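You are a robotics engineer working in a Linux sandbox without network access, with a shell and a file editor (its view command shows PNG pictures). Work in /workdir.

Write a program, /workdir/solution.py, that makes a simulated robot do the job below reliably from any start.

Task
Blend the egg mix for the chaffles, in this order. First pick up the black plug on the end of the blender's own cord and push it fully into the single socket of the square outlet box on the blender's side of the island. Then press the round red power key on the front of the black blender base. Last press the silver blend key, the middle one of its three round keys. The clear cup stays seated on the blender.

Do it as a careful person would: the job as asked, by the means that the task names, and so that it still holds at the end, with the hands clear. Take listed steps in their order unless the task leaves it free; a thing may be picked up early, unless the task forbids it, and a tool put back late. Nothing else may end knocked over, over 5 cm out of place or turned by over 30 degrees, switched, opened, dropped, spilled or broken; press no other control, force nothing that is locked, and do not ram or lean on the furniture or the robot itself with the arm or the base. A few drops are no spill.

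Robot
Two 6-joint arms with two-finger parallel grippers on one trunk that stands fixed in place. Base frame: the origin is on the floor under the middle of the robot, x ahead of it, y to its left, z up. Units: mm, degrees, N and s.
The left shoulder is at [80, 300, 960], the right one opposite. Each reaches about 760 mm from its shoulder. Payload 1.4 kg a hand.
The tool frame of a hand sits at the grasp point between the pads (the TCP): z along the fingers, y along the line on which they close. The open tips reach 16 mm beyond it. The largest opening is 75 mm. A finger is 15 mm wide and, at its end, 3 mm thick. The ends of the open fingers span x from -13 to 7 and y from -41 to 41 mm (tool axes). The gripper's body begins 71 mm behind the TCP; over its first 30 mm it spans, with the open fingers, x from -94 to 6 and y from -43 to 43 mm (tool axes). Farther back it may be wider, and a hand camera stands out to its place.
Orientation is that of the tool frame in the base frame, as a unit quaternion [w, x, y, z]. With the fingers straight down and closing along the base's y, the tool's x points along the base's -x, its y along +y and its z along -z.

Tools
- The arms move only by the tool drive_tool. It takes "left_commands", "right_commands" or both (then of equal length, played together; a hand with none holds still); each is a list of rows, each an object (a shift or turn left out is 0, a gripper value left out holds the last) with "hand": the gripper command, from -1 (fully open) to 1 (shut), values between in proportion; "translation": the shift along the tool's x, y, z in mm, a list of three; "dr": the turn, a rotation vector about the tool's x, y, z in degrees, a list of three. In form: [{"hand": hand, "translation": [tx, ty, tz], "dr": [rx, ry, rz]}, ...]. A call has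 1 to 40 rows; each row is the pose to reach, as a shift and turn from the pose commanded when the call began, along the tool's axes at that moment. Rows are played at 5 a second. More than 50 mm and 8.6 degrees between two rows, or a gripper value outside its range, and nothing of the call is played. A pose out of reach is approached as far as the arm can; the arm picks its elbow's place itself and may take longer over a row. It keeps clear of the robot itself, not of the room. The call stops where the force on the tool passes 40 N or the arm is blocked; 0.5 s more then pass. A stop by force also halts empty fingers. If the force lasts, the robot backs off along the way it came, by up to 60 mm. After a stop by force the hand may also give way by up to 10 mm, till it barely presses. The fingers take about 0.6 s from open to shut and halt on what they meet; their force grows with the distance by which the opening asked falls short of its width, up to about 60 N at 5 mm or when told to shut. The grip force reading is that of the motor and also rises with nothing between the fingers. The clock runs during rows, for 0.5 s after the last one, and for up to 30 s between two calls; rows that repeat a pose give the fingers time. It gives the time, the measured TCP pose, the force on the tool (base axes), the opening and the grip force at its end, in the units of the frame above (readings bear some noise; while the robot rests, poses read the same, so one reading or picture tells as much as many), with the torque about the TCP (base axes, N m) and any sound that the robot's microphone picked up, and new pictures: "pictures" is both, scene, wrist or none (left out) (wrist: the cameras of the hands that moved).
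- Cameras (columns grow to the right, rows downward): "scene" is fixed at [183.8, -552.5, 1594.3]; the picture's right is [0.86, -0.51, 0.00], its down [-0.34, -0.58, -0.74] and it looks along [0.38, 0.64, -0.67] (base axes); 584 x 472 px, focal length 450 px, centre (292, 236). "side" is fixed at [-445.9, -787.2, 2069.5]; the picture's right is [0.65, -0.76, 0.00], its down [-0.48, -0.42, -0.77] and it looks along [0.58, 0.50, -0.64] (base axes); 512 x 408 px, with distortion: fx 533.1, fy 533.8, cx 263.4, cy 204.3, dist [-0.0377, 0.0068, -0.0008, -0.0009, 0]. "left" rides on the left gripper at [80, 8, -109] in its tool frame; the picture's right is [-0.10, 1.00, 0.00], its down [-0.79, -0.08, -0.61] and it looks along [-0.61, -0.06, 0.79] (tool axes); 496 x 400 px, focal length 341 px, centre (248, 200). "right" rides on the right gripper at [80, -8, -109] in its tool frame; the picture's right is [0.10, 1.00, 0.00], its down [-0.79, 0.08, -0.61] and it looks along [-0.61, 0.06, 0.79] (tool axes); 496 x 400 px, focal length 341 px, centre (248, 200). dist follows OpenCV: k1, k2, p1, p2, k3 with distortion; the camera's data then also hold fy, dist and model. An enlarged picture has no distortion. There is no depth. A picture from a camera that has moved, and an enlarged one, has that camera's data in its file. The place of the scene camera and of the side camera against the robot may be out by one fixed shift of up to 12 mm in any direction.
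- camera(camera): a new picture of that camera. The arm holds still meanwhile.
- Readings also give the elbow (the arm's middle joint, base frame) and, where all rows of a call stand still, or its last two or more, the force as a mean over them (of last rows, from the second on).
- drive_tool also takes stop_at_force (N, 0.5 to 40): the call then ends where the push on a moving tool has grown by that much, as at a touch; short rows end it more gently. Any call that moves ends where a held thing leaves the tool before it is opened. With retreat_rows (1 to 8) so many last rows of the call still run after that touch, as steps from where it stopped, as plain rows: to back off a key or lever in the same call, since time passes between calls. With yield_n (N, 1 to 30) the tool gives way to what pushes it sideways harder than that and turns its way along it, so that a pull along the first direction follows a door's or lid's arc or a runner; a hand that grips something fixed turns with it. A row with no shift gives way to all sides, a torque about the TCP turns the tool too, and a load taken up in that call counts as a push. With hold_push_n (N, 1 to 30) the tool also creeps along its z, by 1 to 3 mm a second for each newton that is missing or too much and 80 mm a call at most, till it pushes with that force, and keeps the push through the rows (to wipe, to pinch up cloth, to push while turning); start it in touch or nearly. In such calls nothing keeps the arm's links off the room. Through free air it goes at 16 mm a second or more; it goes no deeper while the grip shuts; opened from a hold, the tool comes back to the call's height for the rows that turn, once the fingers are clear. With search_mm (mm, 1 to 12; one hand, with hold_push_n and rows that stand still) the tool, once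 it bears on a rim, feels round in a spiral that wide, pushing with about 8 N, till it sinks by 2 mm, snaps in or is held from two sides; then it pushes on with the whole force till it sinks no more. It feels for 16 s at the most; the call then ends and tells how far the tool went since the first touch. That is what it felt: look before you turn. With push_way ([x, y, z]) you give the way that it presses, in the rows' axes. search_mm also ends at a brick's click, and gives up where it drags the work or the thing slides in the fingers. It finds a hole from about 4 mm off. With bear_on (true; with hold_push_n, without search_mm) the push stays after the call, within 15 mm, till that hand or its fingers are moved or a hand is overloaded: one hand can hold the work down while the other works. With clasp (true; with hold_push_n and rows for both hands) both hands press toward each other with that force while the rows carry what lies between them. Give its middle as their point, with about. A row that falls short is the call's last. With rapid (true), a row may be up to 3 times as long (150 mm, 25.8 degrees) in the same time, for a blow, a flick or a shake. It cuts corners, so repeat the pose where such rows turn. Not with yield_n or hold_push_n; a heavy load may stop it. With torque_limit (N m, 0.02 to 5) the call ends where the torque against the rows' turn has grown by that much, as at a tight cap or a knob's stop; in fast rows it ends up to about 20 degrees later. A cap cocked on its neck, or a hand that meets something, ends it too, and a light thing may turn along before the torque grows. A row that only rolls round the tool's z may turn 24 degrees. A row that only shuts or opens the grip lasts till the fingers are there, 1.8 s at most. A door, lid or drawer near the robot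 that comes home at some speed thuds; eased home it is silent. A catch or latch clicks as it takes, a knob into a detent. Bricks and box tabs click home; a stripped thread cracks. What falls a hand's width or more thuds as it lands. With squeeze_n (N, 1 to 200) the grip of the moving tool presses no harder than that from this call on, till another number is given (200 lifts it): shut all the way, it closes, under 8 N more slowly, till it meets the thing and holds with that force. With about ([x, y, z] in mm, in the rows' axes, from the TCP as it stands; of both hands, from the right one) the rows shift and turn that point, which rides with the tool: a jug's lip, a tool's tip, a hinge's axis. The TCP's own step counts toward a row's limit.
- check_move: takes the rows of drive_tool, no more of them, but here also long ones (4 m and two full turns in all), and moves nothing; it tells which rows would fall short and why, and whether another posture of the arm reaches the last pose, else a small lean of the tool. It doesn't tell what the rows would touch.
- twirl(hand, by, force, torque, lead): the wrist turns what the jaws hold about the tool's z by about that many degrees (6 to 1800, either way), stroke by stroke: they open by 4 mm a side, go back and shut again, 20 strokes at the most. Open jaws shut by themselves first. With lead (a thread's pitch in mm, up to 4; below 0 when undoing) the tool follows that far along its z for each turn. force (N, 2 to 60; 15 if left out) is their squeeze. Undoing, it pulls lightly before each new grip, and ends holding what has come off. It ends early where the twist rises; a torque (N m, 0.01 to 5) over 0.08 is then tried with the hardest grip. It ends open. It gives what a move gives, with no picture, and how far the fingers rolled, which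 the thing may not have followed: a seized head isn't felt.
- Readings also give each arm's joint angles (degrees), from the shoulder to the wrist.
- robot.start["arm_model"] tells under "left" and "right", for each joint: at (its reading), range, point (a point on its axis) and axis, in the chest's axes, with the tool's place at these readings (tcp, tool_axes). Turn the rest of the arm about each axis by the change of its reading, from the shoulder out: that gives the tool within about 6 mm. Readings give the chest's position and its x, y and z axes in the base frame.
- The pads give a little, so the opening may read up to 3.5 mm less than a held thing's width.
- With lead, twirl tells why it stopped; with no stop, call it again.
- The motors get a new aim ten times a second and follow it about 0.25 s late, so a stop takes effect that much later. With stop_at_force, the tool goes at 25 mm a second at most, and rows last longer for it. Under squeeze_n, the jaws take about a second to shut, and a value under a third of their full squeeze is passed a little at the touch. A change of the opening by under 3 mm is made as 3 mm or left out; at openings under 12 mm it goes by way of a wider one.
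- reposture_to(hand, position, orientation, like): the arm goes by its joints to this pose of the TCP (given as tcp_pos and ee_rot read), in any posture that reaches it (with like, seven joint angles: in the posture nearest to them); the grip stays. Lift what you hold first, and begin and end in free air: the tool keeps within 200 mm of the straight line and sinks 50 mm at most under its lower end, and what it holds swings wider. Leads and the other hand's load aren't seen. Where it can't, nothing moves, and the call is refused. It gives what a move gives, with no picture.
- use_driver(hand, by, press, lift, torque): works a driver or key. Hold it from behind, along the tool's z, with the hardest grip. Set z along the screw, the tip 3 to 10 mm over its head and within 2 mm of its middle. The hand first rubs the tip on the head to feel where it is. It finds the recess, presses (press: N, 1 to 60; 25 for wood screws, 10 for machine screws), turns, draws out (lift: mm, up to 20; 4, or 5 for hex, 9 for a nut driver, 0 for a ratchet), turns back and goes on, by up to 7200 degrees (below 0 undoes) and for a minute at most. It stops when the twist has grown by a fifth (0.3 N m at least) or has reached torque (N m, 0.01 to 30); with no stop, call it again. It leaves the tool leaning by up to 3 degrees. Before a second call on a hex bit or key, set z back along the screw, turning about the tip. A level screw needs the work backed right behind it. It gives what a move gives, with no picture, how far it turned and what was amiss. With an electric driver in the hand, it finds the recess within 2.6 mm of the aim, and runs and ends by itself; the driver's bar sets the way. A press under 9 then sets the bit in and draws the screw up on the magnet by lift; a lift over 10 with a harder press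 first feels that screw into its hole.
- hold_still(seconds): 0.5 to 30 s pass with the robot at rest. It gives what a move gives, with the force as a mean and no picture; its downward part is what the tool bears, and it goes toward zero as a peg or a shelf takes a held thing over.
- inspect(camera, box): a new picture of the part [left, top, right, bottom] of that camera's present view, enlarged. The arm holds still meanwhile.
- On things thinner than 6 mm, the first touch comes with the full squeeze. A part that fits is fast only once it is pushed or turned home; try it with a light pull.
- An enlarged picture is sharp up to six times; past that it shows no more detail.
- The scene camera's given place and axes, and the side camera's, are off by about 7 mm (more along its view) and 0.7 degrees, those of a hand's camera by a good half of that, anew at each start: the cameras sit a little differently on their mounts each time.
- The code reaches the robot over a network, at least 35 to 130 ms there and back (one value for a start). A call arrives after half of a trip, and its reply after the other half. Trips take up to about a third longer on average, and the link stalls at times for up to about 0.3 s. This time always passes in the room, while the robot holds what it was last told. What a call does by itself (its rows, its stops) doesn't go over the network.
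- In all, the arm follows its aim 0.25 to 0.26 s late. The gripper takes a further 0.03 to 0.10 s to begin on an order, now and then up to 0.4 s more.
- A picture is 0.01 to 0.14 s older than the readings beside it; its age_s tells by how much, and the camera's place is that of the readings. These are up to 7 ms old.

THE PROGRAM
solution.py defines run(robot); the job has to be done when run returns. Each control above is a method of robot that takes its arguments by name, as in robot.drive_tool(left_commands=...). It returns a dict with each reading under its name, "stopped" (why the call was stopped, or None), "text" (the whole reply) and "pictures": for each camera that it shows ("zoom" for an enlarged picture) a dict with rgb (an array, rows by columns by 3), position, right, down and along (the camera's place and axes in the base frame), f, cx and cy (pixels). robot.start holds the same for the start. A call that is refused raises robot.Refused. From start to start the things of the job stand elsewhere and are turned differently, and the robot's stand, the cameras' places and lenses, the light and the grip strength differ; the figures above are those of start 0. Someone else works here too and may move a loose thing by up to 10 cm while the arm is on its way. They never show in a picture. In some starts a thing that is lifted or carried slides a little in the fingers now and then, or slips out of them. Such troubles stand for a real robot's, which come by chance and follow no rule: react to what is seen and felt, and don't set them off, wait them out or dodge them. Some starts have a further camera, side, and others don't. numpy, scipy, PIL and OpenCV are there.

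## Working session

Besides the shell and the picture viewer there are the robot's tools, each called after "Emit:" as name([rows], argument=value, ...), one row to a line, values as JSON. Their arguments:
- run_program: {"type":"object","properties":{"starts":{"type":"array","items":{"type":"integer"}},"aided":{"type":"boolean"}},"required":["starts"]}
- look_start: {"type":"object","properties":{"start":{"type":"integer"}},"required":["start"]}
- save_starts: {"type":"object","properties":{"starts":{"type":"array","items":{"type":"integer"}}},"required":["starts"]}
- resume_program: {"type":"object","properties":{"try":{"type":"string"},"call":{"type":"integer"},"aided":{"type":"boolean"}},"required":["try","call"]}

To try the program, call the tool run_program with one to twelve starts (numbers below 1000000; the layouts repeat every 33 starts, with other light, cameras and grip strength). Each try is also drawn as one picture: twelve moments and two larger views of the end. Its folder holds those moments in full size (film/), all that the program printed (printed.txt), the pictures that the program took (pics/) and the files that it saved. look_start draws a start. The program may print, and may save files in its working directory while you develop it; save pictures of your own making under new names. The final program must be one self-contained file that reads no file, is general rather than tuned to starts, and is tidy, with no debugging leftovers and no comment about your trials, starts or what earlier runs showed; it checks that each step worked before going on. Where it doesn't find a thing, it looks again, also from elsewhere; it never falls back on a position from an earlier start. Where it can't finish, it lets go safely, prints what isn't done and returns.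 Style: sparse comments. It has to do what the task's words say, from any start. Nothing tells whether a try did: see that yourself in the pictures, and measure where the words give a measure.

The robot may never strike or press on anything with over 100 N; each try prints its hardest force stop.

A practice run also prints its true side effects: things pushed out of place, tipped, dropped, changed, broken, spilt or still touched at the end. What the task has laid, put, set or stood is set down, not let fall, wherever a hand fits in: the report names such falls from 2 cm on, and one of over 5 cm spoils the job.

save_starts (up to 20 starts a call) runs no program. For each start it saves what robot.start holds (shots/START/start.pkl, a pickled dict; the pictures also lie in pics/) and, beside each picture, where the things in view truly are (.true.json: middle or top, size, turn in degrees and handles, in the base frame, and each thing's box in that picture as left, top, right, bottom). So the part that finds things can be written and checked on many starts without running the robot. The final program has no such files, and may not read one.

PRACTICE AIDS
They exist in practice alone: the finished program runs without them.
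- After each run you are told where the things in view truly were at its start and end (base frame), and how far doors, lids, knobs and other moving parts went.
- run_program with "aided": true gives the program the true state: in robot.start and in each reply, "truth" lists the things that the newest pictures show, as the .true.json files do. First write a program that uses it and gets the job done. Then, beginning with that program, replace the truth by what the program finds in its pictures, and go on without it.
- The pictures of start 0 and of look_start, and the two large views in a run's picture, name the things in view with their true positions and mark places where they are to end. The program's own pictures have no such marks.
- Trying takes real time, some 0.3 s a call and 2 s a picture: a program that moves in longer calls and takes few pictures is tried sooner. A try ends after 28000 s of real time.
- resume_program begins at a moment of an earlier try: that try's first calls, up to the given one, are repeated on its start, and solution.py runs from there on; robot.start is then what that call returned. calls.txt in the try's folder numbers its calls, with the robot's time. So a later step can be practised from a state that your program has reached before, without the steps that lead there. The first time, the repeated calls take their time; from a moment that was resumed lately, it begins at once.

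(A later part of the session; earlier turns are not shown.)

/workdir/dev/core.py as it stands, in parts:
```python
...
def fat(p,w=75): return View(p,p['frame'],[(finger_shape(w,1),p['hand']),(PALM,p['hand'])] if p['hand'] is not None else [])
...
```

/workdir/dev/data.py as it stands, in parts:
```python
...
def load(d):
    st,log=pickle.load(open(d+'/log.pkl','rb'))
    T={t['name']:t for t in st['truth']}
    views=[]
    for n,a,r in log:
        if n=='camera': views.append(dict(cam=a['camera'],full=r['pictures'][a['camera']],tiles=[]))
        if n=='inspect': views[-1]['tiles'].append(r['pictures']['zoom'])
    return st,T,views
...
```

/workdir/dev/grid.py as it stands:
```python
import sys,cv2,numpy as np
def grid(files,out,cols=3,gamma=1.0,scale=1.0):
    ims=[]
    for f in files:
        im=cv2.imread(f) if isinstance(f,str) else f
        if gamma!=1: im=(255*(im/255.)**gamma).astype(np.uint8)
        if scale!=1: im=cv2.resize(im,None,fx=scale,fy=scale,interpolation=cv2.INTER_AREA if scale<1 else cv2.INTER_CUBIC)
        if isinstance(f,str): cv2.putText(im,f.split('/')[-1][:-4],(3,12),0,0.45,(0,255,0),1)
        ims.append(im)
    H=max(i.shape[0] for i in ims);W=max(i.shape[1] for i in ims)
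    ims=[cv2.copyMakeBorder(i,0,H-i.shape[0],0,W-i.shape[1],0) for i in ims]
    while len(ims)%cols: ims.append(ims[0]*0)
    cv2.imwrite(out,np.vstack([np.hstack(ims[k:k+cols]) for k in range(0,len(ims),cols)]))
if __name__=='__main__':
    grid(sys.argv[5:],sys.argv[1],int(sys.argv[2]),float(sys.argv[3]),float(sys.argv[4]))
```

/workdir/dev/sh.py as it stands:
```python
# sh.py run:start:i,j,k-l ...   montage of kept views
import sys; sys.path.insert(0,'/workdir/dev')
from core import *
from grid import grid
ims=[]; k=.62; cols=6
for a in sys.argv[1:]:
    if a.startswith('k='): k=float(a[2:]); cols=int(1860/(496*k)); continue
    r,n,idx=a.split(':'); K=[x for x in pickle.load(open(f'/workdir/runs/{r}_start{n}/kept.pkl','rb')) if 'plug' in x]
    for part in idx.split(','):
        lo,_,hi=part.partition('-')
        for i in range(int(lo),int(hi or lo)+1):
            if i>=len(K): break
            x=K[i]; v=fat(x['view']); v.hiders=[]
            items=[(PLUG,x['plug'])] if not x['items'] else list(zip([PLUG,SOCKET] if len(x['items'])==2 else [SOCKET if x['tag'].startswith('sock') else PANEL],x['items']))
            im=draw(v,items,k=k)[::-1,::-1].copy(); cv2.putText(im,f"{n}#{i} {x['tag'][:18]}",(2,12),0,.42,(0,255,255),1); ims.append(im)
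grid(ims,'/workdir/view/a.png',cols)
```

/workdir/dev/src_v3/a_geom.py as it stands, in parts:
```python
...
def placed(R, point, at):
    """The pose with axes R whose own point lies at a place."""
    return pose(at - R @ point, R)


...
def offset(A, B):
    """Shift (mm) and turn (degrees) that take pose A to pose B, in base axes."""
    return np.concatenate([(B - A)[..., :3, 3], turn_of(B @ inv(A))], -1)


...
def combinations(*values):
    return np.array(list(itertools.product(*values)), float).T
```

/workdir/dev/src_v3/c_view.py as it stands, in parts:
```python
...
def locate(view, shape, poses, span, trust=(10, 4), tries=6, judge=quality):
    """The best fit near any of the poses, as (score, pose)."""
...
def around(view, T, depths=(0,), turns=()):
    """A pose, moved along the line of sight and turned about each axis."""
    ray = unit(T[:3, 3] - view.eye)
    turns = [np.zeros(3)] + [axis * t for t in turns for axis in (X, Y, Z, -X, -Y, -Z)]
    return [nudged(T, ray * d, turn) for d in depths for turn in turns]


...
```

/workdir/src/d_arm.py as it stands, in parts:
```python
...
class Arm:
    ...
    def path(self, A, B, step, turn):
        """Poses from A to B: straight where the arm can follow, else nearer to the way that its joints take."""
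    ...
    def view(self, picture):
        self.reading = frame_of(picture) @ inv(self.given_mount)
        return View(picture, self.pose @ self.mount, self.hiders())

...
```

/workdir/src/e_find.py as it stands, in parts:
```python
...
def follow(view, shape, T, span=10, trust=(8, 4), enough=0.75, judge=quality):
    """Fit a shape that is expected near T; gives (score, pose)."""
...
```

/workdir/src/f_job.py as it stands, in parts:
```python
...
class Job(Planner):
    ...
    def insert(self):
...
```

Emit:
run_program(starts=[13,0,2,3,5,6,7,10,11,14,15,16], aided=true)

```text
start 13: the program ran to its end; ended at 312 s after 210 calls; force stops 0; side effects: none; picture: runs/030_start13/film.png
truly, at the start (base frame, mm): blender plug middle [669.0, 80.0, 947.0], turned -31.0 degrees; socket middle [660.0, 313.0, 948.0], turned 135.0 degrees; power key middle [691.0, -86.0, 1016.0], slid to -0.0 (shut 0.0, open 2.0); blend key middle [718.0, -110.0, 1016.0], slid to -0.0 (shut 0.0, open 2.0); blender cord middle [685.0, 137.0, 936.0]; pulse key middle [745.0, -134.0, 1016.0], slid to -0.0 (shut 0.0, open 2.0); measuring jug middle [783.0, 387.0, 986.0], turned 135.0 degrees
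truly, at the end (base frame, mm): blender plug middle [659.0, 314.0, 974.0], turned 135.0 degrees; socket middle [660.0, 313.0, 948.0], turned 135.0 degrees; power key middle [691.0, -86.0, 1016.0], slid to -0.0 (shut 0.0, open 2.0); blend key middle [718.0, -110.0, 1016.0], slid to -0.0 (shut 0.0, open 2.0); pulse key middle [745.0, -134.0, 1016.0], slid to -0.0 (shut 0.0, open 2.0); blender cord middle [748.0, 188.0, 953.0]; measuring jug middle [783.0, 387.0, 986.0], turned 135.0 degrees
truly, parts that move: power key slides from 0 (shut) to 2 (open) mm: -0 at the start, -0 to -0 on the way, -0 at the end; blend key slides from 0 (shut) to 2 (open) mm: -0 at the start, -0 to -0 on the way, -0 at the end; pulse key slides from 0 (shut) to 2 (open) mm: -0 at the start, -0 to -0 on the way, -0 at the end

start 0: the program ran to its end; ended at 225 s after 169 calls; force stops 0; side effects: none; picture: runs/030_start0/film.png
truly, at the start (base frame, mm): blender plug middle [582.0, 13.0, 947.0], turned -12.0 degrees; socket middle [589.0, 243.0, 948.0], turned 135.0 degrees; power key middle [620.0, -157.0, 1016.0], slid to -0.0 (shut 0.0, open 2.0); blend key middle [647.0, -181.0, 1016.0], slid to -0.0 (shut 0.0, open 2.0); blender cord middle [589.0, 67.0, 933.0]; pulse key middle [674.0, -204.0, 1016.0], slid to -0.0 (shut 0.0, open 2.0); measuring jug middle [712.0, 316.0, 986.0], turned 135.0 degrees; blender base middle [704.0, -109.0, 1020.0], turned 139.0 degrees; blender lid middle [721.0, -96.0, 1107.0], turned 139.0 degrees
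truly, at the end (base frame, mm): blender plug middle [589.0, 243.0, 974.0], turned 135.0 degrees; socket middle [589.0, 243.0, 948.0], turned 135.0 degrees; power key middle [620.0, -157.0, 1016.0], slid to -0.0 (shut 0.0, open 2.0); blend key middle [647.0, -181.0, 1016.0], slid to -0.0 (shut 0.0, open 2.0); pulse key middle [674.0, -204.0, 1016.0], slid to -0.0 (shut 0.0, open 2.0); measuring jug middle [712.0, 316.0, 986.0], turned 135.0 degrees; blender cord middle [674.0, 116.0, 947.0]; blender lid middle [721.0, -96.0, 1107.0], turned 139.0 degrees; blender base middle [704.0, -109.0, 1020.0], turned 139.0 degrees; blender cup middle [721.0, -96.0, 1195.0], turned 139.0 degrees
truly, parts that move: power key slides from 0 (shut) to 2 (open) mm: -0 at the start, -0 to -0 on the way, -0 at the end; blend key slides from 0 (shut) to 2 (open) mm: -0 at the start, -0 to -0 on the way, -0 at the end; pulse key slides from 0 (shut) to 2 (open) mm: -0 at the start, -0 to -0 on the way, -0 at the end

start 2: the program ran to its end; ended at 183 s after 134 calls; force stops 0; side effects: none; picture: runs/030_start2/film.png
truly, at the start (base frame, mm): blender plug middle [597.0, 56.0, 947.0], turned -122.0 degrees; socket middle [589.0, 313.0, 948.0], turned 135.0 degrees; power key middle [620.0, -86.0, 1016.0], slid to -0.0 (shut 0.0, open 2.0); blend key middle [647.0, -110.0, 1016.0], slid to -0.0 (shut 0.0, open 2.0); blender cord middle [659.0, 114.0, 937.0]; measuring jug middle [712.0, 387.0, 986.0], turned 135.0 degrees; pulse key middle [674.0, -134.0, 1016.0], slid to -0.0 (shut 0.0, open 2.0); blender base middle [704.0, -38.0, 1020.0], turned 139.0 degrees
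truly, at the end (base frame, mm): blender plug middle [589.0, 314.0, 974.0], turned 135.0 degrees; socket middle [589.0, 313.0, 948.0], turned 135.0 degrees; power key middle [620.0, -86.0, 1016.0], slid to -0.0 (shut 0.0, open 2.0); blend key middle [647.0, -110.0, 1016.0], slid to -0.0 (shut 0.0, open 2.0); pulse key middle [674.0, -134.0, 1016.0], slid to -0.0 (shut 0.0, open 2.0); blender cord middle [671.0, 183.0, 947.0]; measuring jug middle [712.0, 387.0, 986.0], turned 135.0 degrees; blender base middle [704.0, -38.0, 1020.0], turned 139.0 degrees; blender lid middle [721.0, -25.0, 1107.0], turned 139.0 degrees; blender cup middle [721.0, -25.0, 1195.0], turned 139.0 degrees
truly, parts that move: power key slides from 0 (shut) to 2 (open) mm: -0 at the start, -0 to -0 on the way, -0 at the end; blend key slides from 0 (shut) to 2 (open) mm: -0 at the start, -0 to -0 on the way, -0 at the end; pulse key slides from 0 (shut) to 2 (open) mm: -0 at the start, -0 to -0 on the way, -0 at the end

start 3: the program ran to its end; ended at 122 s after 88 calls; force stops 0; side effects: none; picture: runs/030_start3/film.png
truly, at the start (base frame, mm): blender plug middle [586.0, 47.0, 947.0], turned 116.0 degrees; socket middle [624.0, 349.0, 948.0], turned 135.0 degrees; power key middle [655.0, -51.0, 1016.0], slid to -0.0 (shut 0.0, open 2.0); blend key middle [682.0, -75.0, 1016.0], slid to -0.0 (shut 0.0, open 2.0); blender cord middle [662.0, 115.0, 938.0]; measuring jug middle [747.0, 422.0, 986.0], turned 135.0 degrees; pulse key middle [710.0, -98.0, 1016.0], slid to -0.0 (shut 0.0, open 2.0)
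truly, at the end (base frame, mm): blender plug middle [624.0, 348.0, 974.0], turned 135.0 degrees; socket middle [624.0, 349.0, 948.0], turned 135.0 degrees; power key middle [655.0, -51.0, 1016.0], slid to -0.0 (shut 0.0, open 2.0); blend key middle [682.0, -75.0, 1016.0], slid to -0.0 (shut 0.0, open 2.0); blender cord middle [698.0, 212.0, 945.0]; pulse key middle [710.0, -98.0, 1016.0], slid to -0.0 (shut 0.0, open 2.0); measuring jug middle [747.0, 422.0, 986.0], turned 135.0 degrees
truly, parts that move: power key slides from 0 (shut) to 2 (open) mm: -0 at the start, -0 to -0 on the way, -0 at the end; blend key slides from 0 (shut) to 2 (open) mm: -0 at the start, -0 to -0 on the way, -0 at the end; pulse key slides from 0 (shut) to 2 (open) mm: -0 at the start, -0 to -0 on the way, -0 at the end

start 5: the program ran to its end; ended at 120 s after 94 calls; force stops 0; side effects: none; picture: runs/030_start5/film.png
truly, at the start (base frame, mm): blender plug middle [516.0, 18.0, 947.0], turned -158.0 degrees; socket middle [589.0, 313.0, 948.0], turned 135.0 degrees; power key middle [620.0, -86.0, 1016.0], slid to -0.0 (shut 0.0, open 2.0); blend key middle [647.0, -110.0, 1016.0], slid to -0.0 (shut 0.0, open 2.0); blender cord middle [597.0, 104.0, 933.0]; measuring jug middle [712.0, 387.0, 986.0], turned 135.0 degrees; pulse key middle [674.0, -134.0, 1016.0], slid to -0.0 (shut 0.0, open 2.0); blender base middle [704.0, -38.0, 1020.0], turned 139.0 degrees
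truly, at the end (base frame, mm): blender plug middle [589.0, 314.0, 974.0], turned 135.0 degrees; socket middle [589.0, 313.0, 948.0], turned 135.0 degrees; power key middle [620.0, -86.0, 1016.0], slid to -0.0 (shut 0.0, open 2.0); blend key middle [647.0, -110.0, 1016.0], slid to -0.0 (shut 0.0, open 2.0); blender cord middle [665.0, 181.0, 943.0]; pulse key middle [674.0, -134.0, 1016.0], slid to -0.0 (shut 0.0, open 2.0); measuring jug middle [712.0, 387.0, 986.0], turned 135.0 degrees; blender base middle [704.0, -38.0, 1020.0], turned 139.0 degrees; blender lid middle [721.0, -25.0, 1107.0], turned 139.0 degrees; blender cup middle [721.0, -25.0, 1195.0], turned 139.0 degrees
truly, parts that move: power key slides from 0 (shut) to 2 (open) mm: -0 at the start, -0 to -0 on the way, -0 at the end; blend key slides from 0 (shut) to 2 (open) mm: -0 at the start, -0 to -0 on the way, -0 at the end; pulse key slides from 0 (shut) to 2 (open) mm: -0 at the start, -0 to -0 on the way, -0 at the end

start 6: the program ran to its end; ended at 183 s after 145 calls; force stops 0; side effects: none; picture: runs/030_start6/film.png
truly, at the start (base frame, mm): blender plug middle [633.0, 53.0, 947.0], turned 145.0 degrees; socket middle [624.0, 278.0, 948.0], turned 135.0 degrees; power key middle [655.0, -122.0, 1016.0], slid to -0.0 (shut 0.0, open 2.0); blend key middle [682.0, -145.0, 1016.0], slid to -0.0 (shut 0.0, open 2.0); pulse key middle [710.0, -169.0, 1016.0], slid to -0.0 (shut 0.0, open 2.0); measuring jug middle [747.0, 351.0, 986.0], turned 135.0 degrees; blender cord middle [704.0, 73.0, 936.0]; blender base middle [740.0, -74.0, 1020.0], turned 139.0 degrees
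truly, at the end (base frame, mm): blender plug middle [624.0, 278.0, 974.0], turned 135.0 degrees; socket middle [624.0, 278.0, 948.0], turned 135.0 degrees; power key middle [655.0, -122.0, 1016.0], slid to -0.0 (shut 0.0, open 2.0); blend key middle [682.0, -145.0, 1016.0], slid to -0.0 (shut 0.0, open 2.0); pulse key middle [710.0, -169.0, 1016.0], slid to -0.0 (shut 0.0, open 2.0); blender cord middle [700.0, 154.0, 944.0]; measuring jug middle [747.0, 351.0, 986.0], turned 135.0 degrees; blender lid middle [756.0, -60.0, 1107.0], turned 139.0 degrees; blender base middle [740.0, -74.0, 1020.0], turned 139.0 degrees
truly, parts that move: power key slides from 0 (shut) to 2 (open) mm: -0 at the start, -0 to -0 on the way, -0 at the end; blend key slides from 0 (shut) to 2 (open) mm: -0 at the start, -0 to -0 on the way, -0 at the end; pulse key slides from 0 (shut) to 2 (open) mm: -0 at the start, -0 to -0 on the way, -0 at the end

start 7: the program ran to its end; ended at 100 s after 75 calls; force stops 0; side effects: none; picture: runs/030_start7/film.png
truly, at the start (base frame, mm): blender plug middle [638.0, 84.0, 947.0], turned 76.0 degrees; socket middle [624.0, 278.0, 948.0], turned 135.0 degrees; power key middle [655.0, -122.0, 1016.0], slid to -0.0 (shut 0.0, open 2.0); blend key middle [682.0, -145.0, 1016.0], slid to -0.0 (shut 0.0, open 2.0); pulse key middle [710.0, -169.0, 1016.0], slid to -0.0 (shut 0.0, open 2.0); measuring jug middle [747.0, 351.0, 986.0], turned 135.0 degrees; blender cord middle [701.0, 77.0, 936.0]; blender base middle [740.0, -74.0, 1020.0], turned 139.0 degrees
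truly, at the end (base frame, mm): blender plug middle [625.0, 277.0, 974.0], turned 135.0 degrees; socket middle [624.0, 278.0, 948.0], turned 135.0 degrees; power key middle [655.0, -122.0, 1016.0], slid to -0.0 (shut 0.0, open 2.0); blend key middle [682.0, -145.0, 1016.0], slid to -0.0 (shut 0.0, open 2.0); pulse key middle [710.0, -169.0, 1016.0], slid to -0.0 (shut 0.0, open 2.0); blender cord middle [672.0, 159.0, 947.0]; measuring jug middle [747.0, 351.0, 986.0], turned 135.0 degrees; blender lid middle [756.0, -60.0, 1107.0], turned 139.0 degrees; blender base middle [740.0, -74.0, 1020.0], turned 139.0 degrees; blender cup middle [756.0, -60.0, 1195.0], turned 139.0 degrees
truly, parts that move: power key slides from 0 (shut) to 2 (open) mm: -0 at the start, -0 to -0 on the way, -0 at the end; blend key slides from 0 (shut) to 2 (open) mm: -0 at the start, -0 to -0 on the way, -0 at the end; pulse key slides from 0 (shut) to 2 (open) mm: -0 at the start, -0 to -0 on the way, -0 at the end

start 10: the program ran to its end; ended at 99 s after 74 calls; force stops 0; side effects: none; picture: runs/030_start10/film.png
truly, at the start (base frame, mm): blender plug middle [579.0, 127.0, 947.0], turned 128.0 degrees; socket middle [589.0, 384.0, 948.0], turned 135.0 degrees; power key middle [620.0, -16.0, 1016.0], slid to -0.0 (shut 0.0, open 2.0); blend key middle [647.0, -39.0, 1016.0], slid to -0.0 (shut 0.0, open 2.0); blender cord middle [655.0, 166.0, 936.0]; measuring jug middle [712.0, 457.0, 986.0], turned 135.0 degrees; pulse key middle [674.0, -63.0, 1016.0], slid to -0.0 (shut 0.0, open 2.0); blender base middle [704.0, 32.0, 1020.0], turned 139.0 degrees
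truly, at the end (base frame, mm): blender plug middle [589.0, 384.0, 974.0], turned 135.0 degrees; socket middle [589.0, 384.0, 948.0], turned 135.0 degrees; power key middle [620.0, -16.0, 1016.0], slid to -0.0 (shut 0.0, open 2.0); blend key middle [647.0, -39.0, 1016.0], slid to -0.0 (shut 0.0, open 2.0); blender cord middle [666.0, 252.0, 944.0]; pulse key middle [674.0, -63.0, 1016.0], slid to -0.0 (shut 0.0, open 2.0); measuring jug middle [712.0, 457.0, 986.0], turned 135.0 degrees; blender lid middle [721.0, 46.0, 1107.0], turned 139.0 degrees; blender cup middle [721.0, 46.0, 1195.0], turned 139.0 degrees; blender base middle [704.0, 32.0, 1020.0], turned 139.0 degrees
truly, parts that move: power key slides from 0 (shut) to 2 (open) mm: -0 at the start, -0 to -0 on the way, -0 at the end; blend key slides from 0 (shut) to 2 (open) mm: -0 at the start, -0 to -0 on the way, -0 at the end; pulse key slides from 0 (shut) to 2 (open) mm: -0 at the start, -0 to -0 on the way, -0 at the end

start 11: the program ran to its end; ended at 122 s after 89 calls; force stops 0; side effects: none; picture: runs/030_start11/film.png
truly, at the start (base frame, mm): blender plug middle [551.0, 16.0, 947.0], turned -141.0 degrees; socket middle [589.0, 313.0, 948.0], turned 135.0 degrees; power key middle [620.0, -86.0, 1016.0], slid to -0.0 (shut 0.0, open 2.0); blend key middle [647.0, -110.0, 1016.0], slid to -0.0 (shut 0.0, open 2.0); blender cord middle [617.0, 104.0, 936.0]; measuring jug middle [712.0, 387.0, 986.0], turned 135.0 degrees; pulse key middle [674.0, -134.0, 1016.0], slid to -0.0 (shut 0.0, open 2.0); blender base middle [704.0, -38.0, 1020.0], turned 139.0 degrees
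truly, at the end (base frame, mm): blender plug middle [589.0, 313.0, 974.0], turned 135.0 degrees; socket middle [589.0, 313.0, 948.0], turned 135.0 degrees; power key middle [620.0, -86.0, 1016.0], slid to -0.0 (shut 0.0, open 2.0); blend key middle [647.0, -110.0, 1016.0], slid to -0.0 (shut 0.0, open 2.0); pulse key middle [674.0, -134.0, 1016.0], slid to -0.0 (shut 0.0, open 2.0); blender cord middle [667.0, 181.0, 944.0]; measuring jug middle [712.0, 387.0, 986.0], turned 135.0 degrees; blender base middle [704.0, -38.0, 1020.0], turned 139.0 degrees; blender lid middle [721.0, -25.0, 1107.0], turned 139.0 degrees; blender cup middle [721.0, -25.0, 1195.0], turned 139.0 degrees
truly, parts that move: power key slides from 0 (shut) to 2 (open) mm: -0 at the start, -0 to -0 on the way, -0 at the end; blend key slides from 0 (shut) to 2 (open) mm: -0 at the start, -0 to -0 on the way, -0 at the end; pulse key slides from 0 (shut) to 2 (open) mm: -0 at the start, -0 to -0 on the way, -0 at the end

start 14: the program ran to its end; ended at 132 s after 95 calls; force stops 0; side effects: none; picture: runs/030_start14/film.png
truly, at the start (base frame, mm): blender plug middle [628.0, 71.0, 947.0], turned -147.0 degrees; socket middle [589.0, 313.0, 948.0], turned 135.0 degrees; power key middle [620.0, -86.0, 1016.0], slid to -0.0 (shut 0.0, open 2.0); blend key middle [647.0, -110.0, 1016.0], slid to -0.0 (shut 0.0, open 2.0); blender cord middle [678.0, 114.0, 936.0]; measuring jug middle [712.0, 387.0, 986.0], turned 135.0 degrees; pulse key middle [674.0, -134.0, 1016.0], slid to -0.0 (shut 0.0, open 2.0); blender base middle [704.0, -38.0, 1020.0], turned 139.0 degrees
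truly, at the end (base frame, mm): blender plug middle [589.0, 313.0, 974.0], turned 135.0 degrees; socket middle [589.0, 313.0, 948.0], turned 135.0 degrees; power key middle [620.0, -86.0, 1016.0], slid to -0.0 (shut 0.0, open 2.0); blend key middle [647.0, -110.0, 1016.0], slid to -0.0 (shut 0.0, open 2.0); pulse key middle [674.0, -134.0, 1016.0], slid to -0.0 (shut 0.0, open 2.0); blender cord middle [666.0, 193.0, 943.0]; measuring jug middle [712.0, 387.0, 986.0], turned 135.0 degrees; blender lid middle [721.0, -25.0, 1107.0], turned 139.0 degrees; blender base middle [704.0, -38.0, 1020.0], turned 139.0 degrees; blender cup middle [721.0, -25.0, 1195.0], turned 139.0 degrees
truly, parts that move: power key slides from 0 (shut) to 2 (open) mm: -0 at the start, -0 to -0 on the way, -0 at the end; blend key slides from 0 (shut) to 2 (open) mm: -0 at the start, -0 to -0 on the way, -0 at the end; pulse key slides from 0 (shut) to 2 (open) mm: -0 at the start, -0 to -0 on the way, -0 at the end

start 15: the program ran to its end; ended at 312 s after 205 calls; force stops 1, the hardest at 40 N; side effects: none; picture: runs/030_start15/film.png
truly, at the start (base frame, mm): blender plug middle [600.0, 139.0, 929.0], turned 33.0 degrees; socket middle [624.0, 349.0, 948.0], turned 135.0 degrees; power key middle [655.0, -51.0, 1016.0], slid to -0.0 (shut 0.0, open 2.0); blend key middle [682.0, -75.0, 1016.0], slid to -0.0 (shut 0.0, open 2.0); blender cord middle [669.0, 151.0, 928.0]; measuring jug middle [747.0, 422.0, 986.0], turned 135.0 degrees; pulse key middle [710.0, -98.0, 1016.0], slid to -0.0 (shut 0.0, open 2.0)
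truly, at the end (base frame, mm): blender plug middle [624.0, 349.0, 974.0], turned 135.0 degrees; socket middle [624.0, 349.0, 948.0], turned 135.0 degrees; power key middle [655.0, -51.0, 1016.0], slid to -0.0 (shut 0.0, open 2.0); blend key middle [682.0, -75.0, 1016.0], slid to -0.0 (shut 0.0, open 2.0); blender cord middle [666.0, 229.0, 947.0]; pulse key middle [710.0, -98.0, 1016.0], slid to -0.0 (shut 0.0, open 2.0); measuring jug middle [747.0, 422.0, 986.0], turned 135.0 degrees
truly, parts that move: power key slides from 0 (shut) to 2 (open) mm: -0 at the start, -0 to -0 on the way, -0 at the end; blend key slides from 0 (shut) to 2 (open) mm: -0 at the start, -0 to -0 on the way, -0 at the end; pulse key slides from 0 (shut) to 2 (open) mm: -0 at the start, -0 to -0 on the way, -0 at the end

start 16: the program ran to its end; ended at 119 s after 93 calls; force stops 1, the hardest at 40 N; side effects: none; picture: runs/030_start16/film.png
truly, at the start (base frame, mm): blender plug middle [590.0, 51.0, 947.0], turned 158.0 degrees; socket middle [589.0, 313.0, 948.0], turned 135.0 degrees; power key middle [620.0, -86.0, 1016.0], slid to -0.0 (shut 0.0, open 2.0); blend key middle [647.0, -110.0, 1016.0], slid to -0.0 (shut 0.0, open 2.0); blender cord middle [660.0, 99.0, 936.0]; measuring jug middle [712.0, 387.0, 986.0], turned 135.0 degrees; pulse key middle [674.0, -134.0, 1016.0], slid to -0.0 (shut 0.0, open 2.0); blender base middle [704.0, -38.0, 1020.0], turned 139.0 degrees
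truly, at the end (base frame, mm): blender plug middle [589.0, 314.0, 974.0], turned 135.0 degrees; socket middle [589.0, 313.0, 948.0], turned 135.0 degrees; power key middle [620.0, -86.0, 1016.0], slid to -0.0 (shut 0.0, open 2.0); blend key middle [647.0, -110.0, 1016.0], slid to -0.0 (shut 0.0, open 2.0); pulse key middle [674.0, -134.0, 1016.0], slid to -0.0 (shut 0.0, open 2.0); blender cord middle [667.0, 187.0, 944.0]; measuring jug middle [712.0, 387.0, 986.0], turned 135.0 degrees; blender base middle [704.0, -38.0, 1020.0], turned 139.0 degrees; blender lid middle [721.0, -25.0, 1107.0], turned 139.0 degrees; blender cup middle [721.0, -25.0, 1195.0], turned 139.0 degrees
truly, parts that move: power key slides from 0 (shut) to 2 (open) mm: -0 at the start, -0 to -0 on the way, -0 at the end; blend key slides from 0 (shut) to 2 (open) mm: -0 at the start, -0 to -0 on the way, -0 at the end; pulse key slides from 0 (shut) to 2 (open) mm: -0 at the start, -0 to -0 on the way, -0 at the end
```

```bash
cd /workdir; cat > dev/one.sh <<'E'
#!/bin/bash
# one.sh RUN : one line a start
for d in /workdir/runs/$1_start*; do echo -n "${d##*_start}: "; grep -E 'MISSED|FAILED|pushed|press|STOP|SHORT|  give|  take|entered|display|grasp|both lost' $d/dbg.txt | awk '/grasp/{g=$0; next} g!=""{split(g,a," "); printf "G(%s@%s) ", a[15],a[9]; g=""} /MISSED|FAILED/{printf "[%s] ",$0;next} /pushed/{printf "P%s:%s:%s ",$2,$3,$4;next} /press/{printf "k%s ",$3;next} /STOP/{printf "S ";next} /SHORT/{printf "SHORT ";next} /give/{printf "give ";next} /take/{printf "take ";next} /entered/{printf "e ";next} /both lost/{printf "lost ";next} /display/{printf "%s ", ($2<30?"D":($3>0.65?"R":"RUN"))}' | sed -E 's/(D )+/D /g; s/(R )+/R /g'; cat $d/printed.txt 2>/dev/null | head -2 | tr '\n'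 ' '; echo; done
E
chmod +x dev/one.sh; dev/one.sh 030
```

```text
0: G(9@59) give take give take e P29:snap:0.0 D k9 R RUN RUN RUN RUN k9 R RUN RUN RUN k9 RUN 
10: G(30@19) SHORT e P29:snap:-0.52 D k9 R RUN RUN k9 RUN 
11: G(20@18) SHORT e e P29:snap:0.05 D k9 R RUN RUN D RUN k9 RUN 
13: G(20@18) give take give take SHORT e SHORT e SHORT e SHORT e SHORT e e S P29:snap:-0.83 SHORT D k9 R RUN RUN D RUN k9 RUN 
14: G(20@19) e P29:snap:0.12 D k9 R RUN RUN k9 RUN 
15: G(9@59) [MISSED the plug cannot be gripped where it lies] G(9@59) [MISSED the plug gives way before the fingers] G(9@59) give S take e S P29:snap:-0.51 SHORT D k9 R RUN RUN RUN k9 RUN 
16: G(20@19) e S P29:snap:0.53 SHORT D k9 R RUN RUN RUN k9 RUN 
2: G(30@18) give take SHORT e P29:5.28: S P32:snap:0.28 SHORT D k9 R RUN RUN D RUN k9 RUN 
3: G(30@19) SHORT e S P29:4.92: SHORT SHORT SHORT S P32:2.17: SHORT SHORT S P35:snap:-1.24 D k9 R RUN k9 RUN 
5: G(20@18) e P29:4.48: S P32:snap:0.18 SHORT D k9 R RUN RUN RUN k9 RUN 
6: G(20@18) give take e P29:snap:-0.29 D k9 D k9 R RUN D RUN k9 RUN 
7: G(30@18) SHORT e P29:snap:nan D k9 R RUN k9 RUN 
```

```bash
cd /workdir; grep -E 'sock|both|MISSED|pushed|entered|SHORT|STOP' runs/030_start13/dbg.txt | sed -E 's/  +/ /g; s/\[ /[/g' | cut -c1-135 | awk '/both 0/{ if (p) {print; p=0} else {p=1; printf "%s ",$4}; next} {print}' | tail -n +2 | head -70; grep -E 'press' runs/030_start{0,6}/dbg.txt; grep SHORT runs/030_start{10,7}/dbg.txt | cut -c1-260
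```

```text
160s #32 sock right 0.35 [-39.4 -22.3 -25.6 -4.6 4. -2.9] 
160s #33 sock left 0.53 [-3.5 1.7 1.2 0.8 -0.2 -0.7] 
0.77 164s #35 sock left 0.33 [-0.1 2.9 -1.4 -0.1 -0.4 0.7] 
166s #36 sock left 0.39 [-0.5 3.8 0. -0.1 -0.1 0.2] 
166s #37 both 0.78 rel [6. -4.7 24.5] yaw 0.1 lean [0.8 -0.8] | true [-0.7 -4.9 26.5] 139.0 2
169s #38 sock left 0.50 [0.1 0.1 -0.8 0.2 0.1 0.1] 
0.82 172s #40 both 0.85 rel [-1. 0.1 19.6] yaw 0.9 lean [-0.1 0.1] | true [-4.2 -0. 20.5] 140.0 1
SHORT left [-6.8 4.8 -26.1 0.4 4.1 1. ] [-10.8 42.3 57. 32.3 49.5 -33.7] [-38. 56. 1.] [38. 39. 39. 40. 40. 41. 41. 42. 43. 43. 44. 42.
176s entered rel [3.9 2.3 16.4] yaw 0.4 lean [-1.7 -1. ] | true [-1.4 1.4 18.5] 139.0 3
177s #41 sock left 0.48 [1.5 -2.3 -0.6 -0.5 0.6 0. ] 
0.84 180s #43 both 0.79 rel [-1.1 -0.4 33.2] yaw 4.0 lean [2.9 0.3] | true [-2.8 -0. 34.5] 139.0 1
0.83 186s #45 both 0.80 rel [-0.9 0. 23.2] yaw -0.8 lean [-0.7 0.1] | true [-4.2 -0. 23.5] 139.0 2
SHORT left [-4.8 5. -24.7 0.6 3.8 1.3] [-11.3 42.3 57.9 31.5 47.4 -33.9] [-39. 57. 1.] [39. 39. 40. 40. 41. 41. 42. 43. 44. 44. 45. 43.
191s entered rel [2.8 0.4 14.1] yaw -2.0 lean [-2.2 -0.2] | true [-2.1 -0.7 16.5] 138.0 3
192s #46 sock left 0.51 [-0.5 -0.2 0.4 0.1 -0.1 -0. ] 
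0.75 195s #48 sock left 0.44 [-0.9 1.6 0.5 0.2 0.1 -0.2] 
195s #49 both 0.77 rel [2.9 -0.9 33.9] yaw 0.3 lean [0.1 0. ] | true [-2.1 -0.7 35.5] 141.0 1
198s #50 sock left 0.49 [0.8 -1.3 -0.7 -0.3 0.1 0.1] 
0.80 201s #52 sock left 0.48 [0.5 -0.2 -0.3 0. -0. 0.1] 
201s #53 both 0.81 rel [1.4 -0.4 23.5] yaw -0.3 lean [0.3 -0. ] | true [-2.1 -0.7 24.5] 140.0 1
SHORT left [-4. 4.4 -25.1 0.6 3.3 1.1] [-10.9 43.1 55.5 34. 49. -33.7] [-39. 56. 1.] [37. 37. 38. 38. 39. 39. 40. 40. 41. 42. 43. 41. 4
206s entered rel [3.4 0.5 14.8] yaw -1.2 lean [-1. 0.1] | true [-1.4 -0. 17.5] 139.0 2
207s #54 sock left 0.49 [-0.7 0.2 0.5 0.2 -0.1 -0.2] 
0.78 210s #56 sock left 0.42 [-0.7 1.7 0.2 0.1 -0.1 0.1] 
210s #57 both 0.77 rel [-0.1 0.2 34. ] yaw 1.0 lean [-0.1 -0.3] | true [-6.4 0.7 35.5] 141.0 1
213s #58 sock left 0.49 [1.3 -1.8 -0.7 -0.2 0.3 0. ] 
0.81 216s #60 both 0.84 rel [-1.9 0.4 19. ] yaw 0.0 lean [-0.1 0.3] | true [-4.9 0.7 19.5] 140.0 1
220s #61 sock left 0.49 [-0.2 0.3 -0.2 -0.2 0.3 -0. ] 
0.78 SHORT left [-5.9 2.4 -25.2 0.1 4. 0.7] [-11.1 42. 57.2 32.6 49.5 -33.7] [-38. 56. 1.] [38. 39. 39. 40. 40. 41. 41. 42. 43. 44. 44. 42. 
224s entered rel [0.8 2.6 17.1] yaw -0.2 lean [-1.1 -1.1] | true [-4.2 2.8 19.5] 139.0 2
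225s #63 sock left 0.47 [-1. -0.4 0.5 0.1 -0. -0.2] 
225s #64 both 0.78 rel [-2.1 0.1 30. ] yaw -1.5 lean [0.7 -0. ] | true [-6.4 0.7 31.5] 140.0 1
228s #65 sock left 0.41 [-0.3 2.1 0.5 0.2 -0.2 -0.1] 
0.79 231s #67 both 0.82 rel [1.3 -1.5 25.7] yaw -1.1 lean [1.8 0.3] | true [-3.5 -0.7 27.5] 138.0 1
0.83 SHORT left [-2.7 4.1 -25.2 0.7 3.2 0.7] [-11. 43.5 55. 34.1 48.4 -33.7] [-40. 57. 1.] [36. 36. 37. 37. 38. 38. 39. 39. 40. 41. 42. 40. 
239s entered rel [4.5 0.4 15.3] yaw -0.9 lean [-1.6 0.1] | true [-0.7 0.7 17.5] 138.0 2
240s #69 sock left 0.53 [-0.9 -0.9 0.6 0.2 -0. -0.4] 
240s #70 both 0.77 rel [4.3 2.2 28.1] yaw -0.9 lean [0.1 0.6] | true [-1.4 2.8 29.5] 139.0 1
243s #71 sock left 0.47 [-0.7 2.3 0.1 0.1 0.1 0.1] 
0.76 246s #73 both 0.79 rel [-5.8 0.1 22.4] yaw 0.6 lean [-0.5 0.2] | true [-9.9 -0. 23.5] 140.0 1
0.83 253s #75 both 0.81 rel [-6.6 1. 22.3] yaw 1.7 lean [-0.6 0.3] | true [-4.9 0.7 22.5] 137.0 1
0.82 259s #77 both 0.80 rel [-3.8 -0.4 22.5] yaw -0.1 lean [-0.5 -0.1] | true [-3.5 -0.7 22.5] 135.0 0
263s entered rel [-0.4 1.5 11.4] yaw -0.7 lean [-1.4 -0.1] | true [-0.7 -0.7 12.5] 134.0 1
STOP left stopped in row 15 (left hand): the arm was blocked; the commanded pose is now the measured one
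269s #78 sock left 0.48 [-0.6 -0.6 1.2 0.4 -0.9 2.3] 
269s #79 both out 0.90 -0.8 rel [-0. 0.8 10.3] yaw -0.8 lean [-1. -3.3] | true [-1.4 -0. 0.5] 135.0 1
pushed 29 snap -0.83
SHORT left [-0.5 -3.5 23.6 -0.1 -0.3 -0.1] [-17.9 38.8 60.8 42. 42. -45.2] [-43. 59. 2.] [37. 38. 38. 37. 36. 36.] {'stops so far': 1}
runs/030_start0/dbg.txt:193s  press 9 click [-0.0, -0.0, -0.0]
runs/030_start0/dbg.txt:209s  press 9 click [-0.0, -0.0, -0.0]
runs/030_start0/dbg.txt:221s  press 9 click [-0.0, -0.0, -0.0]
runs/030_start6/dbg.txt:153s  press 9 click [-0.0, -0.0, -0.0]
runs/030_start6/dbg.txt:163s  press 9 click [-0.0, -0.0, -0.0]
runs/030_start6/dbg.txt:179s  press 9 click [-0.0, -0.0, -0.0]
runs/030_start10/dbg.txt:SHORT left [ -6.3   1.7 -21.1  -0.4   3.2   0.2] [ -0.9  26.3  85.2  19.  122.1  18.9] [42. 54.  8.] [52. 52. 52. 52. 52. 52. 52. 53. 53. 53. 54. 52. 52.] {}
runs/030_start7/dbg.txt:SHORT left [ -5.4   0.9 -24.6  -0.7   3.8  -0.2] [ 12.9  39.6  62.1  36.1 136.1  32.5] [45. 56.  9.] [39. 39. 39. 39. 39. 39. 39. 40. 41. 41. 42. 39. 39.] {}
```

```bash
cd /workdir/dev; grep -h 'sock right' ../runs/030_start*/dbg.txt | head -30 | cut -c1-80; grep -h survey ../runs/030_start*/dbg.txt; python sh.py k=.93 030:13:32,33,36,40
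```

```text
151s #31 sock right 0.82 [-4.4 11.7 12.5  1.8 -0.3 -2. ] 
151s #32 sock right 0.92 [-0.2 -0.1 -0.   0.1 -0.2 -0.2] 
168s #39 sock right 0.88 [-0.  -0.7  0.2  0.1  0.  -0. ] 
48s #7 sock right 0.77 [-0.4 10.6  9.2  2.3  0.7 -2. ] 
48s #8 sock right 0.87 [-1.2 -2.2  0.9 -0.   0.   0.2] 
61s #15 sock right 0.87 [ 0.4  0.5 -0.4 -0.1  0.1  0. ] 
77s #22 sock right 0.82 [-0.3 -1.   0.3  0.  -0.   0. ] 
160s #32 sock right 0.35 [-39.4 -22.3 -25.6  -4.6   4.   -2.9] 
79s #13 sock right 0.58 [-10.2  25.1  18.2   3.2  -0.1   1.6] 
79s #14 sock right 0.88 [-0.9 -1.6  0.5 -0.  -0.1  0.1] 
96s #21 sock right 0.81 [-0.3 -0.3 -0.2  0.  -0.  -0.1] 
61s #7 sock right 0.87 [-2.7 19.3  4.4  1.3 -0.7  3.6] 
61s #8 sock right 0.92 [-0.3  0.  -0.3 -0.  -0.1 -0.1] 
78s #17 sock right 0.81 [ 2.   0.2 -0.4 -0.2 -0.3 -1. ] 
115s #20 sock right 0.65 [-9.5 12.7  3.9  1.2  1.   2.4] 
115s #21 sock right 0.84 [ 0.6  0.4  1.8  0.2 -0.3 -0.1] 
134s #28 sock right 0.92 [ 0.  -0.5 -0.1  0.1  0.1  0.1] 
144s #32 sock right 0.81 [ 0.5 -1.4 -0.5  0.   0.1  0. ] 
49s #8 sock right 0.69 [-4.8 14.9 10.7  2.5  0.7 -0.4] 
49s #9 sock right 0.89 [-1.  -2.3  0.9 -0.  -0.   0.3] 
68s #18 sock right 0.94 [-0.1 -0.6  0.1  0.1 -0.  -0. ] 
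79s #22 sock right 0.79 [-0.1 -2.6  1.1 -0.1 -0.   0.1] 
105s #23 sock right 0.82 [ 0.2  6.2 -0.1  0.4  2.7  0.3] 
105s #24 sock right 0.91 [-0.3 -0.5  0.1  0.  -0.1 -0.1] 
131s #37 sock right 0.87 [ 0.1 -0.8  0.1  0.1  0.1  0.2] 
8s  survey S [3.1 5.6] -42.5 K [-1.1  4.3] -39.8
8s  survey S [ 5.3 -6.4] -47.3 K [-3.8  2.2] -39.6
9s  survey S [2.4 0.4] -44.8 K [ 1.6 -1.5] -42.8
9s  survey S [ 0.8 -0.6] -45.2 K [2.2 1.7] -42.2
8s  survey S [ 3.3 -3.2] -45.6 K [-3.6  4.8] -39.2
8s  survey S [ 4.1 -2.3] -45.6 K [ 4.2 -2.6] -42.5
8s  survey S [ 1.8 -8.2] -48.2 K [-1.5  4.1] -40.1
8s  survey S [ 2.  -5.7] -47.2 K [-2.8  2.4] -40.9
9s  survey S [ 3.3 -6.7] -46.3 K [-1.1 -0.2] -41.8
8s  survey S [ 2.1 -1.1] -45.7 K [-1.3  1.4] -41.5
8s  survey S [  0.1 -10.3] -47.8 K [-0.8 -7.4] -43.9
8s  survey S [ 1.4 -6.8] -47.0 K [-0.6  0.6] -41.7
```

View /workdir/view/a.png

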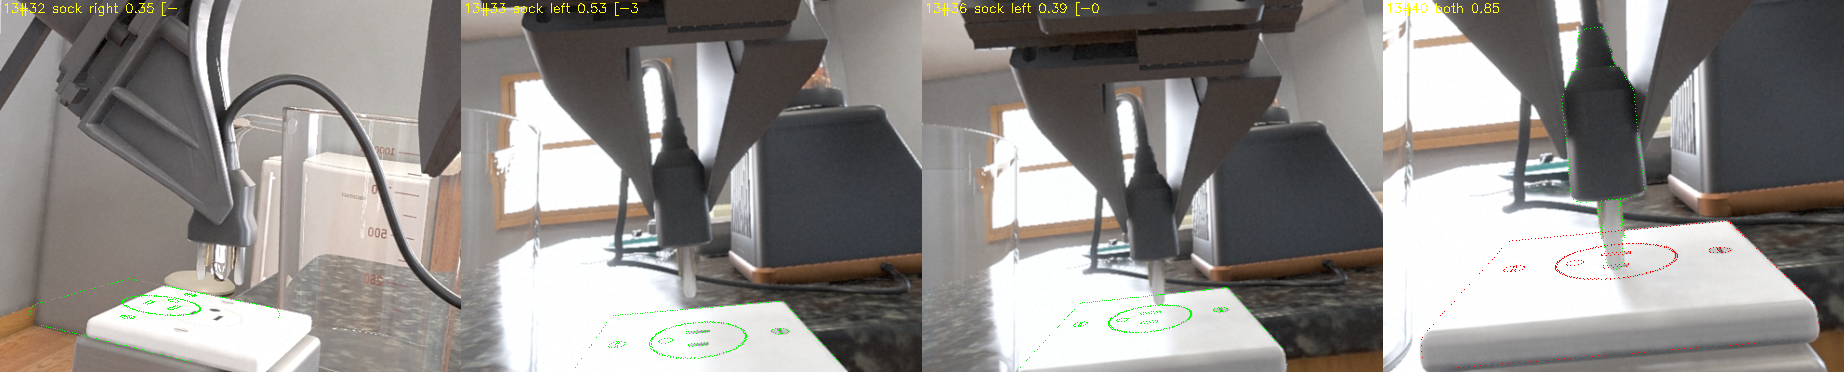

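```bash
cd /workdir/dev; cat > t32.py <<'E'
import sys,time,glob; sys.path.insert(0,'/workdir/dev')
from core import *
for f in sorted(glob.glob('/workdir/runs/030_start*/kept.pkl'))+sorted(glob.glob('/workdir/runs/027_start*/kept.pkl')):
    K=[x for x in pickle.load(open(f,'rb')) if 'plug' in x]
    S=[x for x in K if x['tag'].startswith('both')][0]['items'][1]
    R=[x for x in K if x['tag'].startswith('sock right')]
    if not R: continue
    x=R[0]; v=fat(x['view'],75); out=[]
    for span,depths,turns in ((35,(-35,0,35),(2,4)),(35,range(-24,25,12),(2,4)),(35,range(-24,25,12),(3,)),(16,(-16,0,16),(2,4))):
        s,p=locate(v,SOCKET,around(v,S,depths,turns),span,(6,2)); s2,p2=follow(v,SOCKET,p,6,(6,2))
        out.append(f'{s:.2f}>{s2:.2f}')
    print(f.split('/')[-2],x['tag'][10:16],out,offset(S,p2))
E
python t32.py
```

```text
030_start0  0.82  ['0.81>0.81', '0.81>0.81', '0.81>0.81', '0.81>0.81'] [-4.2 12.1 12.4  1.8 -0.4 -2.1]
030_start11  0.77  ['0.78>0.78', '0.78>0.78', '0.78>0.78', '0.78>0.78'] [-1.4  8.7  9.9  2.2  0.8 -1.7]
030_start13  0.35  ['0.35>0.36', '0.33>0.34', '0.33>0.33', '0.18>0.22'] [-13.9   6.3  -6.6 -10.    7.    1.4]
030_start14  0.58  ['0.57>0.57', '0.57>0.57', '0.57>0.57', '0.31>0.33'] [-19.2  21.7 -16.5  -1.8   6.3   4.9]
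030_start16  0.87  ['0.87>0.87', '0.87>0.87', '0.87>0.87', '0.87>0.87'] [-2.3 19.9  4.2  1.3 -0.7  3.5]
030_start2  0.65  ['0.65>0.65', '0.65>0.65', '0.65>0.65', '0.65>0.65'] [-9.6 12.6  3.9  1.2  1.   2.4]
030_start5  0.69  ['0.70>0.70', '0.70>0.70', '0.70>0.70', '0.70>0.70'] [-5.6 13.2 11.2  2.4  0.7 -0.1]
030_start6  0.82  ['0.82>0.82', '0.82>0.82', '0.82>0.82', '0.82>0.82'] [ 0.3  6.4 -0.2  0.4  2.7  0.3]
027_start1  0.91  ['0.91>0.91', '0.91>0.91', '0.91>0.91', '0.91>0.91'] [11.6  9.6  7.9  2.4  0.5 -2.5]
027_start12  0.91  ['0.91>0.91', '0.91>0.91', '0.91>0.91', '0.91>0.91'] [ 3.1 11.4  7.1  1.6 -0.5  1.5]
027_start13  0.86  ['0.86>0.86', '0.86>0.86', '0.86>0.86', '0.86>0.86'] [-11.1   0.3   2.6  -0.6   0.    0.3]
027_start18  0.84  ['0.84>0.84', '0.84>0.84', '0.84>0.84', '0.84>0.84'] [ 2.3 -0.5 -8.5 -1.6  0.6 -0.2]
027_start20  0.80  ['0.80>0.80', '0.80>0.80', '0.80>0.80', '0.80>0.80'] [ 12.7  16.3 -10.9   0.1   1.8   3.3]
027_start23  0.87  ['0.88>0.87', '0.88>0.87', '0.88>0.87', '0.88>0.87'] [22.3 10.5  6.6  2.4  0.2 -1.4]
027_start31  0.93  ['0.93>0.93', '0.93>0.93', '0.93>0.93', '0.93>0.93'] [-9.6 15.9  7.3  1.9  1.1  2.2]
027_start4  0.89  ['0.89>0.89', '0.89>0.89', '0.89>0.89', '0.89>0.89'] [ 4.7 -7.8 -4.4 -0.7  1.  -1.8]
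027_start8  0.24  ['0.32>0.32', '0.32>0.32', '0.31>0.32', '0.26>0.27'] [10.2 28.2  8.7  6.6 -0.3 -1. ]
027_start9  0.86  ['0.86>0.86', '0.86>0.86', '0.86>0.86', '0.86>0.86'] [-9.6 -6.5  4.7 -0.5 -1.1 -2.2]
```

```bash
cd /workdir/dev; cat > t32.py <<'E'
import sys,time,glob; sys.path.insert(0,'/workdir/dev')
from core import *
def panned(view, T, degrees):
    turns = combinations(degrees, degrees, [0]).T @ view.frame[:3, :3].T
    return placed(rot(turns), view.eye, view.eye) @ T
for f in sorted(glob.glob('/workdir/runs/030_start*/kept.pkl'))+sorted(glob.glob('/workdir/runs/027_start*/kept.pkl')):
    K=[x for x in pickle.load(open(f,'rb')) if 'plug' in x]
    S=[x for x in K if x['tag'].startswith('both')][0]['items'][1]
    R=[x for x in K if x['tag'].startswith('sock right')]
    if not R: continue
    x=R[0]; v=fat(x['view'],75); out=[]
    for span,deg,depths,turns in ((18,(-5,0,5),(-12,0,12),()),(18,(-5,0,5),(-12,0,12),(3,)),(14,(-7,-3.5,0,3.5,7),(-12,0,12),(3,))):
        s,p=locate(v,SOCKET,[P for T in panned(v,S,deg) for P in around(v,T,depths,turns)],span,(6,2))
        out.append(f'{s:.2f}')
    print(f.split('/')[-2],x['tag'][10:16],out,offset(S,p))
E
python t32.py
```

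```text
030_start0  0.82  ['0.81', '0.81', '0.81'] [-4.5 11.3 12.7  1.8 -0.4 -2.1]
030_start11  0.77  ['0.78', '0.78', '0.78'] [-1.1  9.2  9.7  2.2  0.8 -1.8]
030_start13  0.35  ['0.79', '0.79', '0.79'] [-11.7  -9.3 -36.9  -2.5   3.5   0.6]
030_start14  0.58  ['0.57', '0.57', '0.57'] [-11.2  23.   18.9   3.1   0.1   1.9]
030_start16  0.87  ['0.87', '0.87', '0.87'] [-2.7 19.2  4.5  1.3 -0.7  3.6]
030_start2  0.65  ['0.65', '0.65', '0.65'] [-9.5 12.8  3.9  1.2  1.   2.3]
030_start5  0.69  ['0.70', '0.70', '0.70'] [-5.7 13.  11.2  2.4  0.8 -0. ]
030_start6  0.82  ['0.82', '0.82', '0.82'] [-0.2  5.5  0.2  0.3  2.7  0.4]
027_start1  0.91  ['0.91', '0.91', '0.91'] [11.3  9.2  8.1  2.3  0.5 -2.4]
027_start12  0.91  ['0.91', '0.91', '0.91'] [ 2.9 11.1  7.2  1.6 -0.5  1.5]
027_start13  0.86  ['0.86', '0.86', '0.86'] [-11.    0.4   2.5  -0.6   0.    0.3]
027_start18  0.84  ['0.84', '0.84', '0.84'] [ 2.  -1.  -8.3 -1.7  0.6 -0.1]
027_start20  0.80  ['0.80', '0.80', '0.80'] [ 12.3  15.4 -10.5   0.    1.8   3.4]
027_start23  0.87  ['0.88', '0.88', '0.88'] [21.9  9.8  6.8  2.3  0.3 -1.3]
027_start31  0.93  ['0.93', '0.93', '0.93'] [-9.7 15.9  7.4  1.9  1.1  2.1]
027_start4  0.89  ['0.89', '0.89', '0.89'] [ 4.5 -8.1 -4.3 -0.7  1.  -1.7]
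027_start8  0.24  ['0.80', '0.80', '0.80'] [31.  25.2 45.1  6.2 -1.1 -3.9]
027_start9  0.86  ['0.86', '0.86', '0.86'] [-9.7 -6.7  4.8 -0.5 -1.1 -2.1]
```

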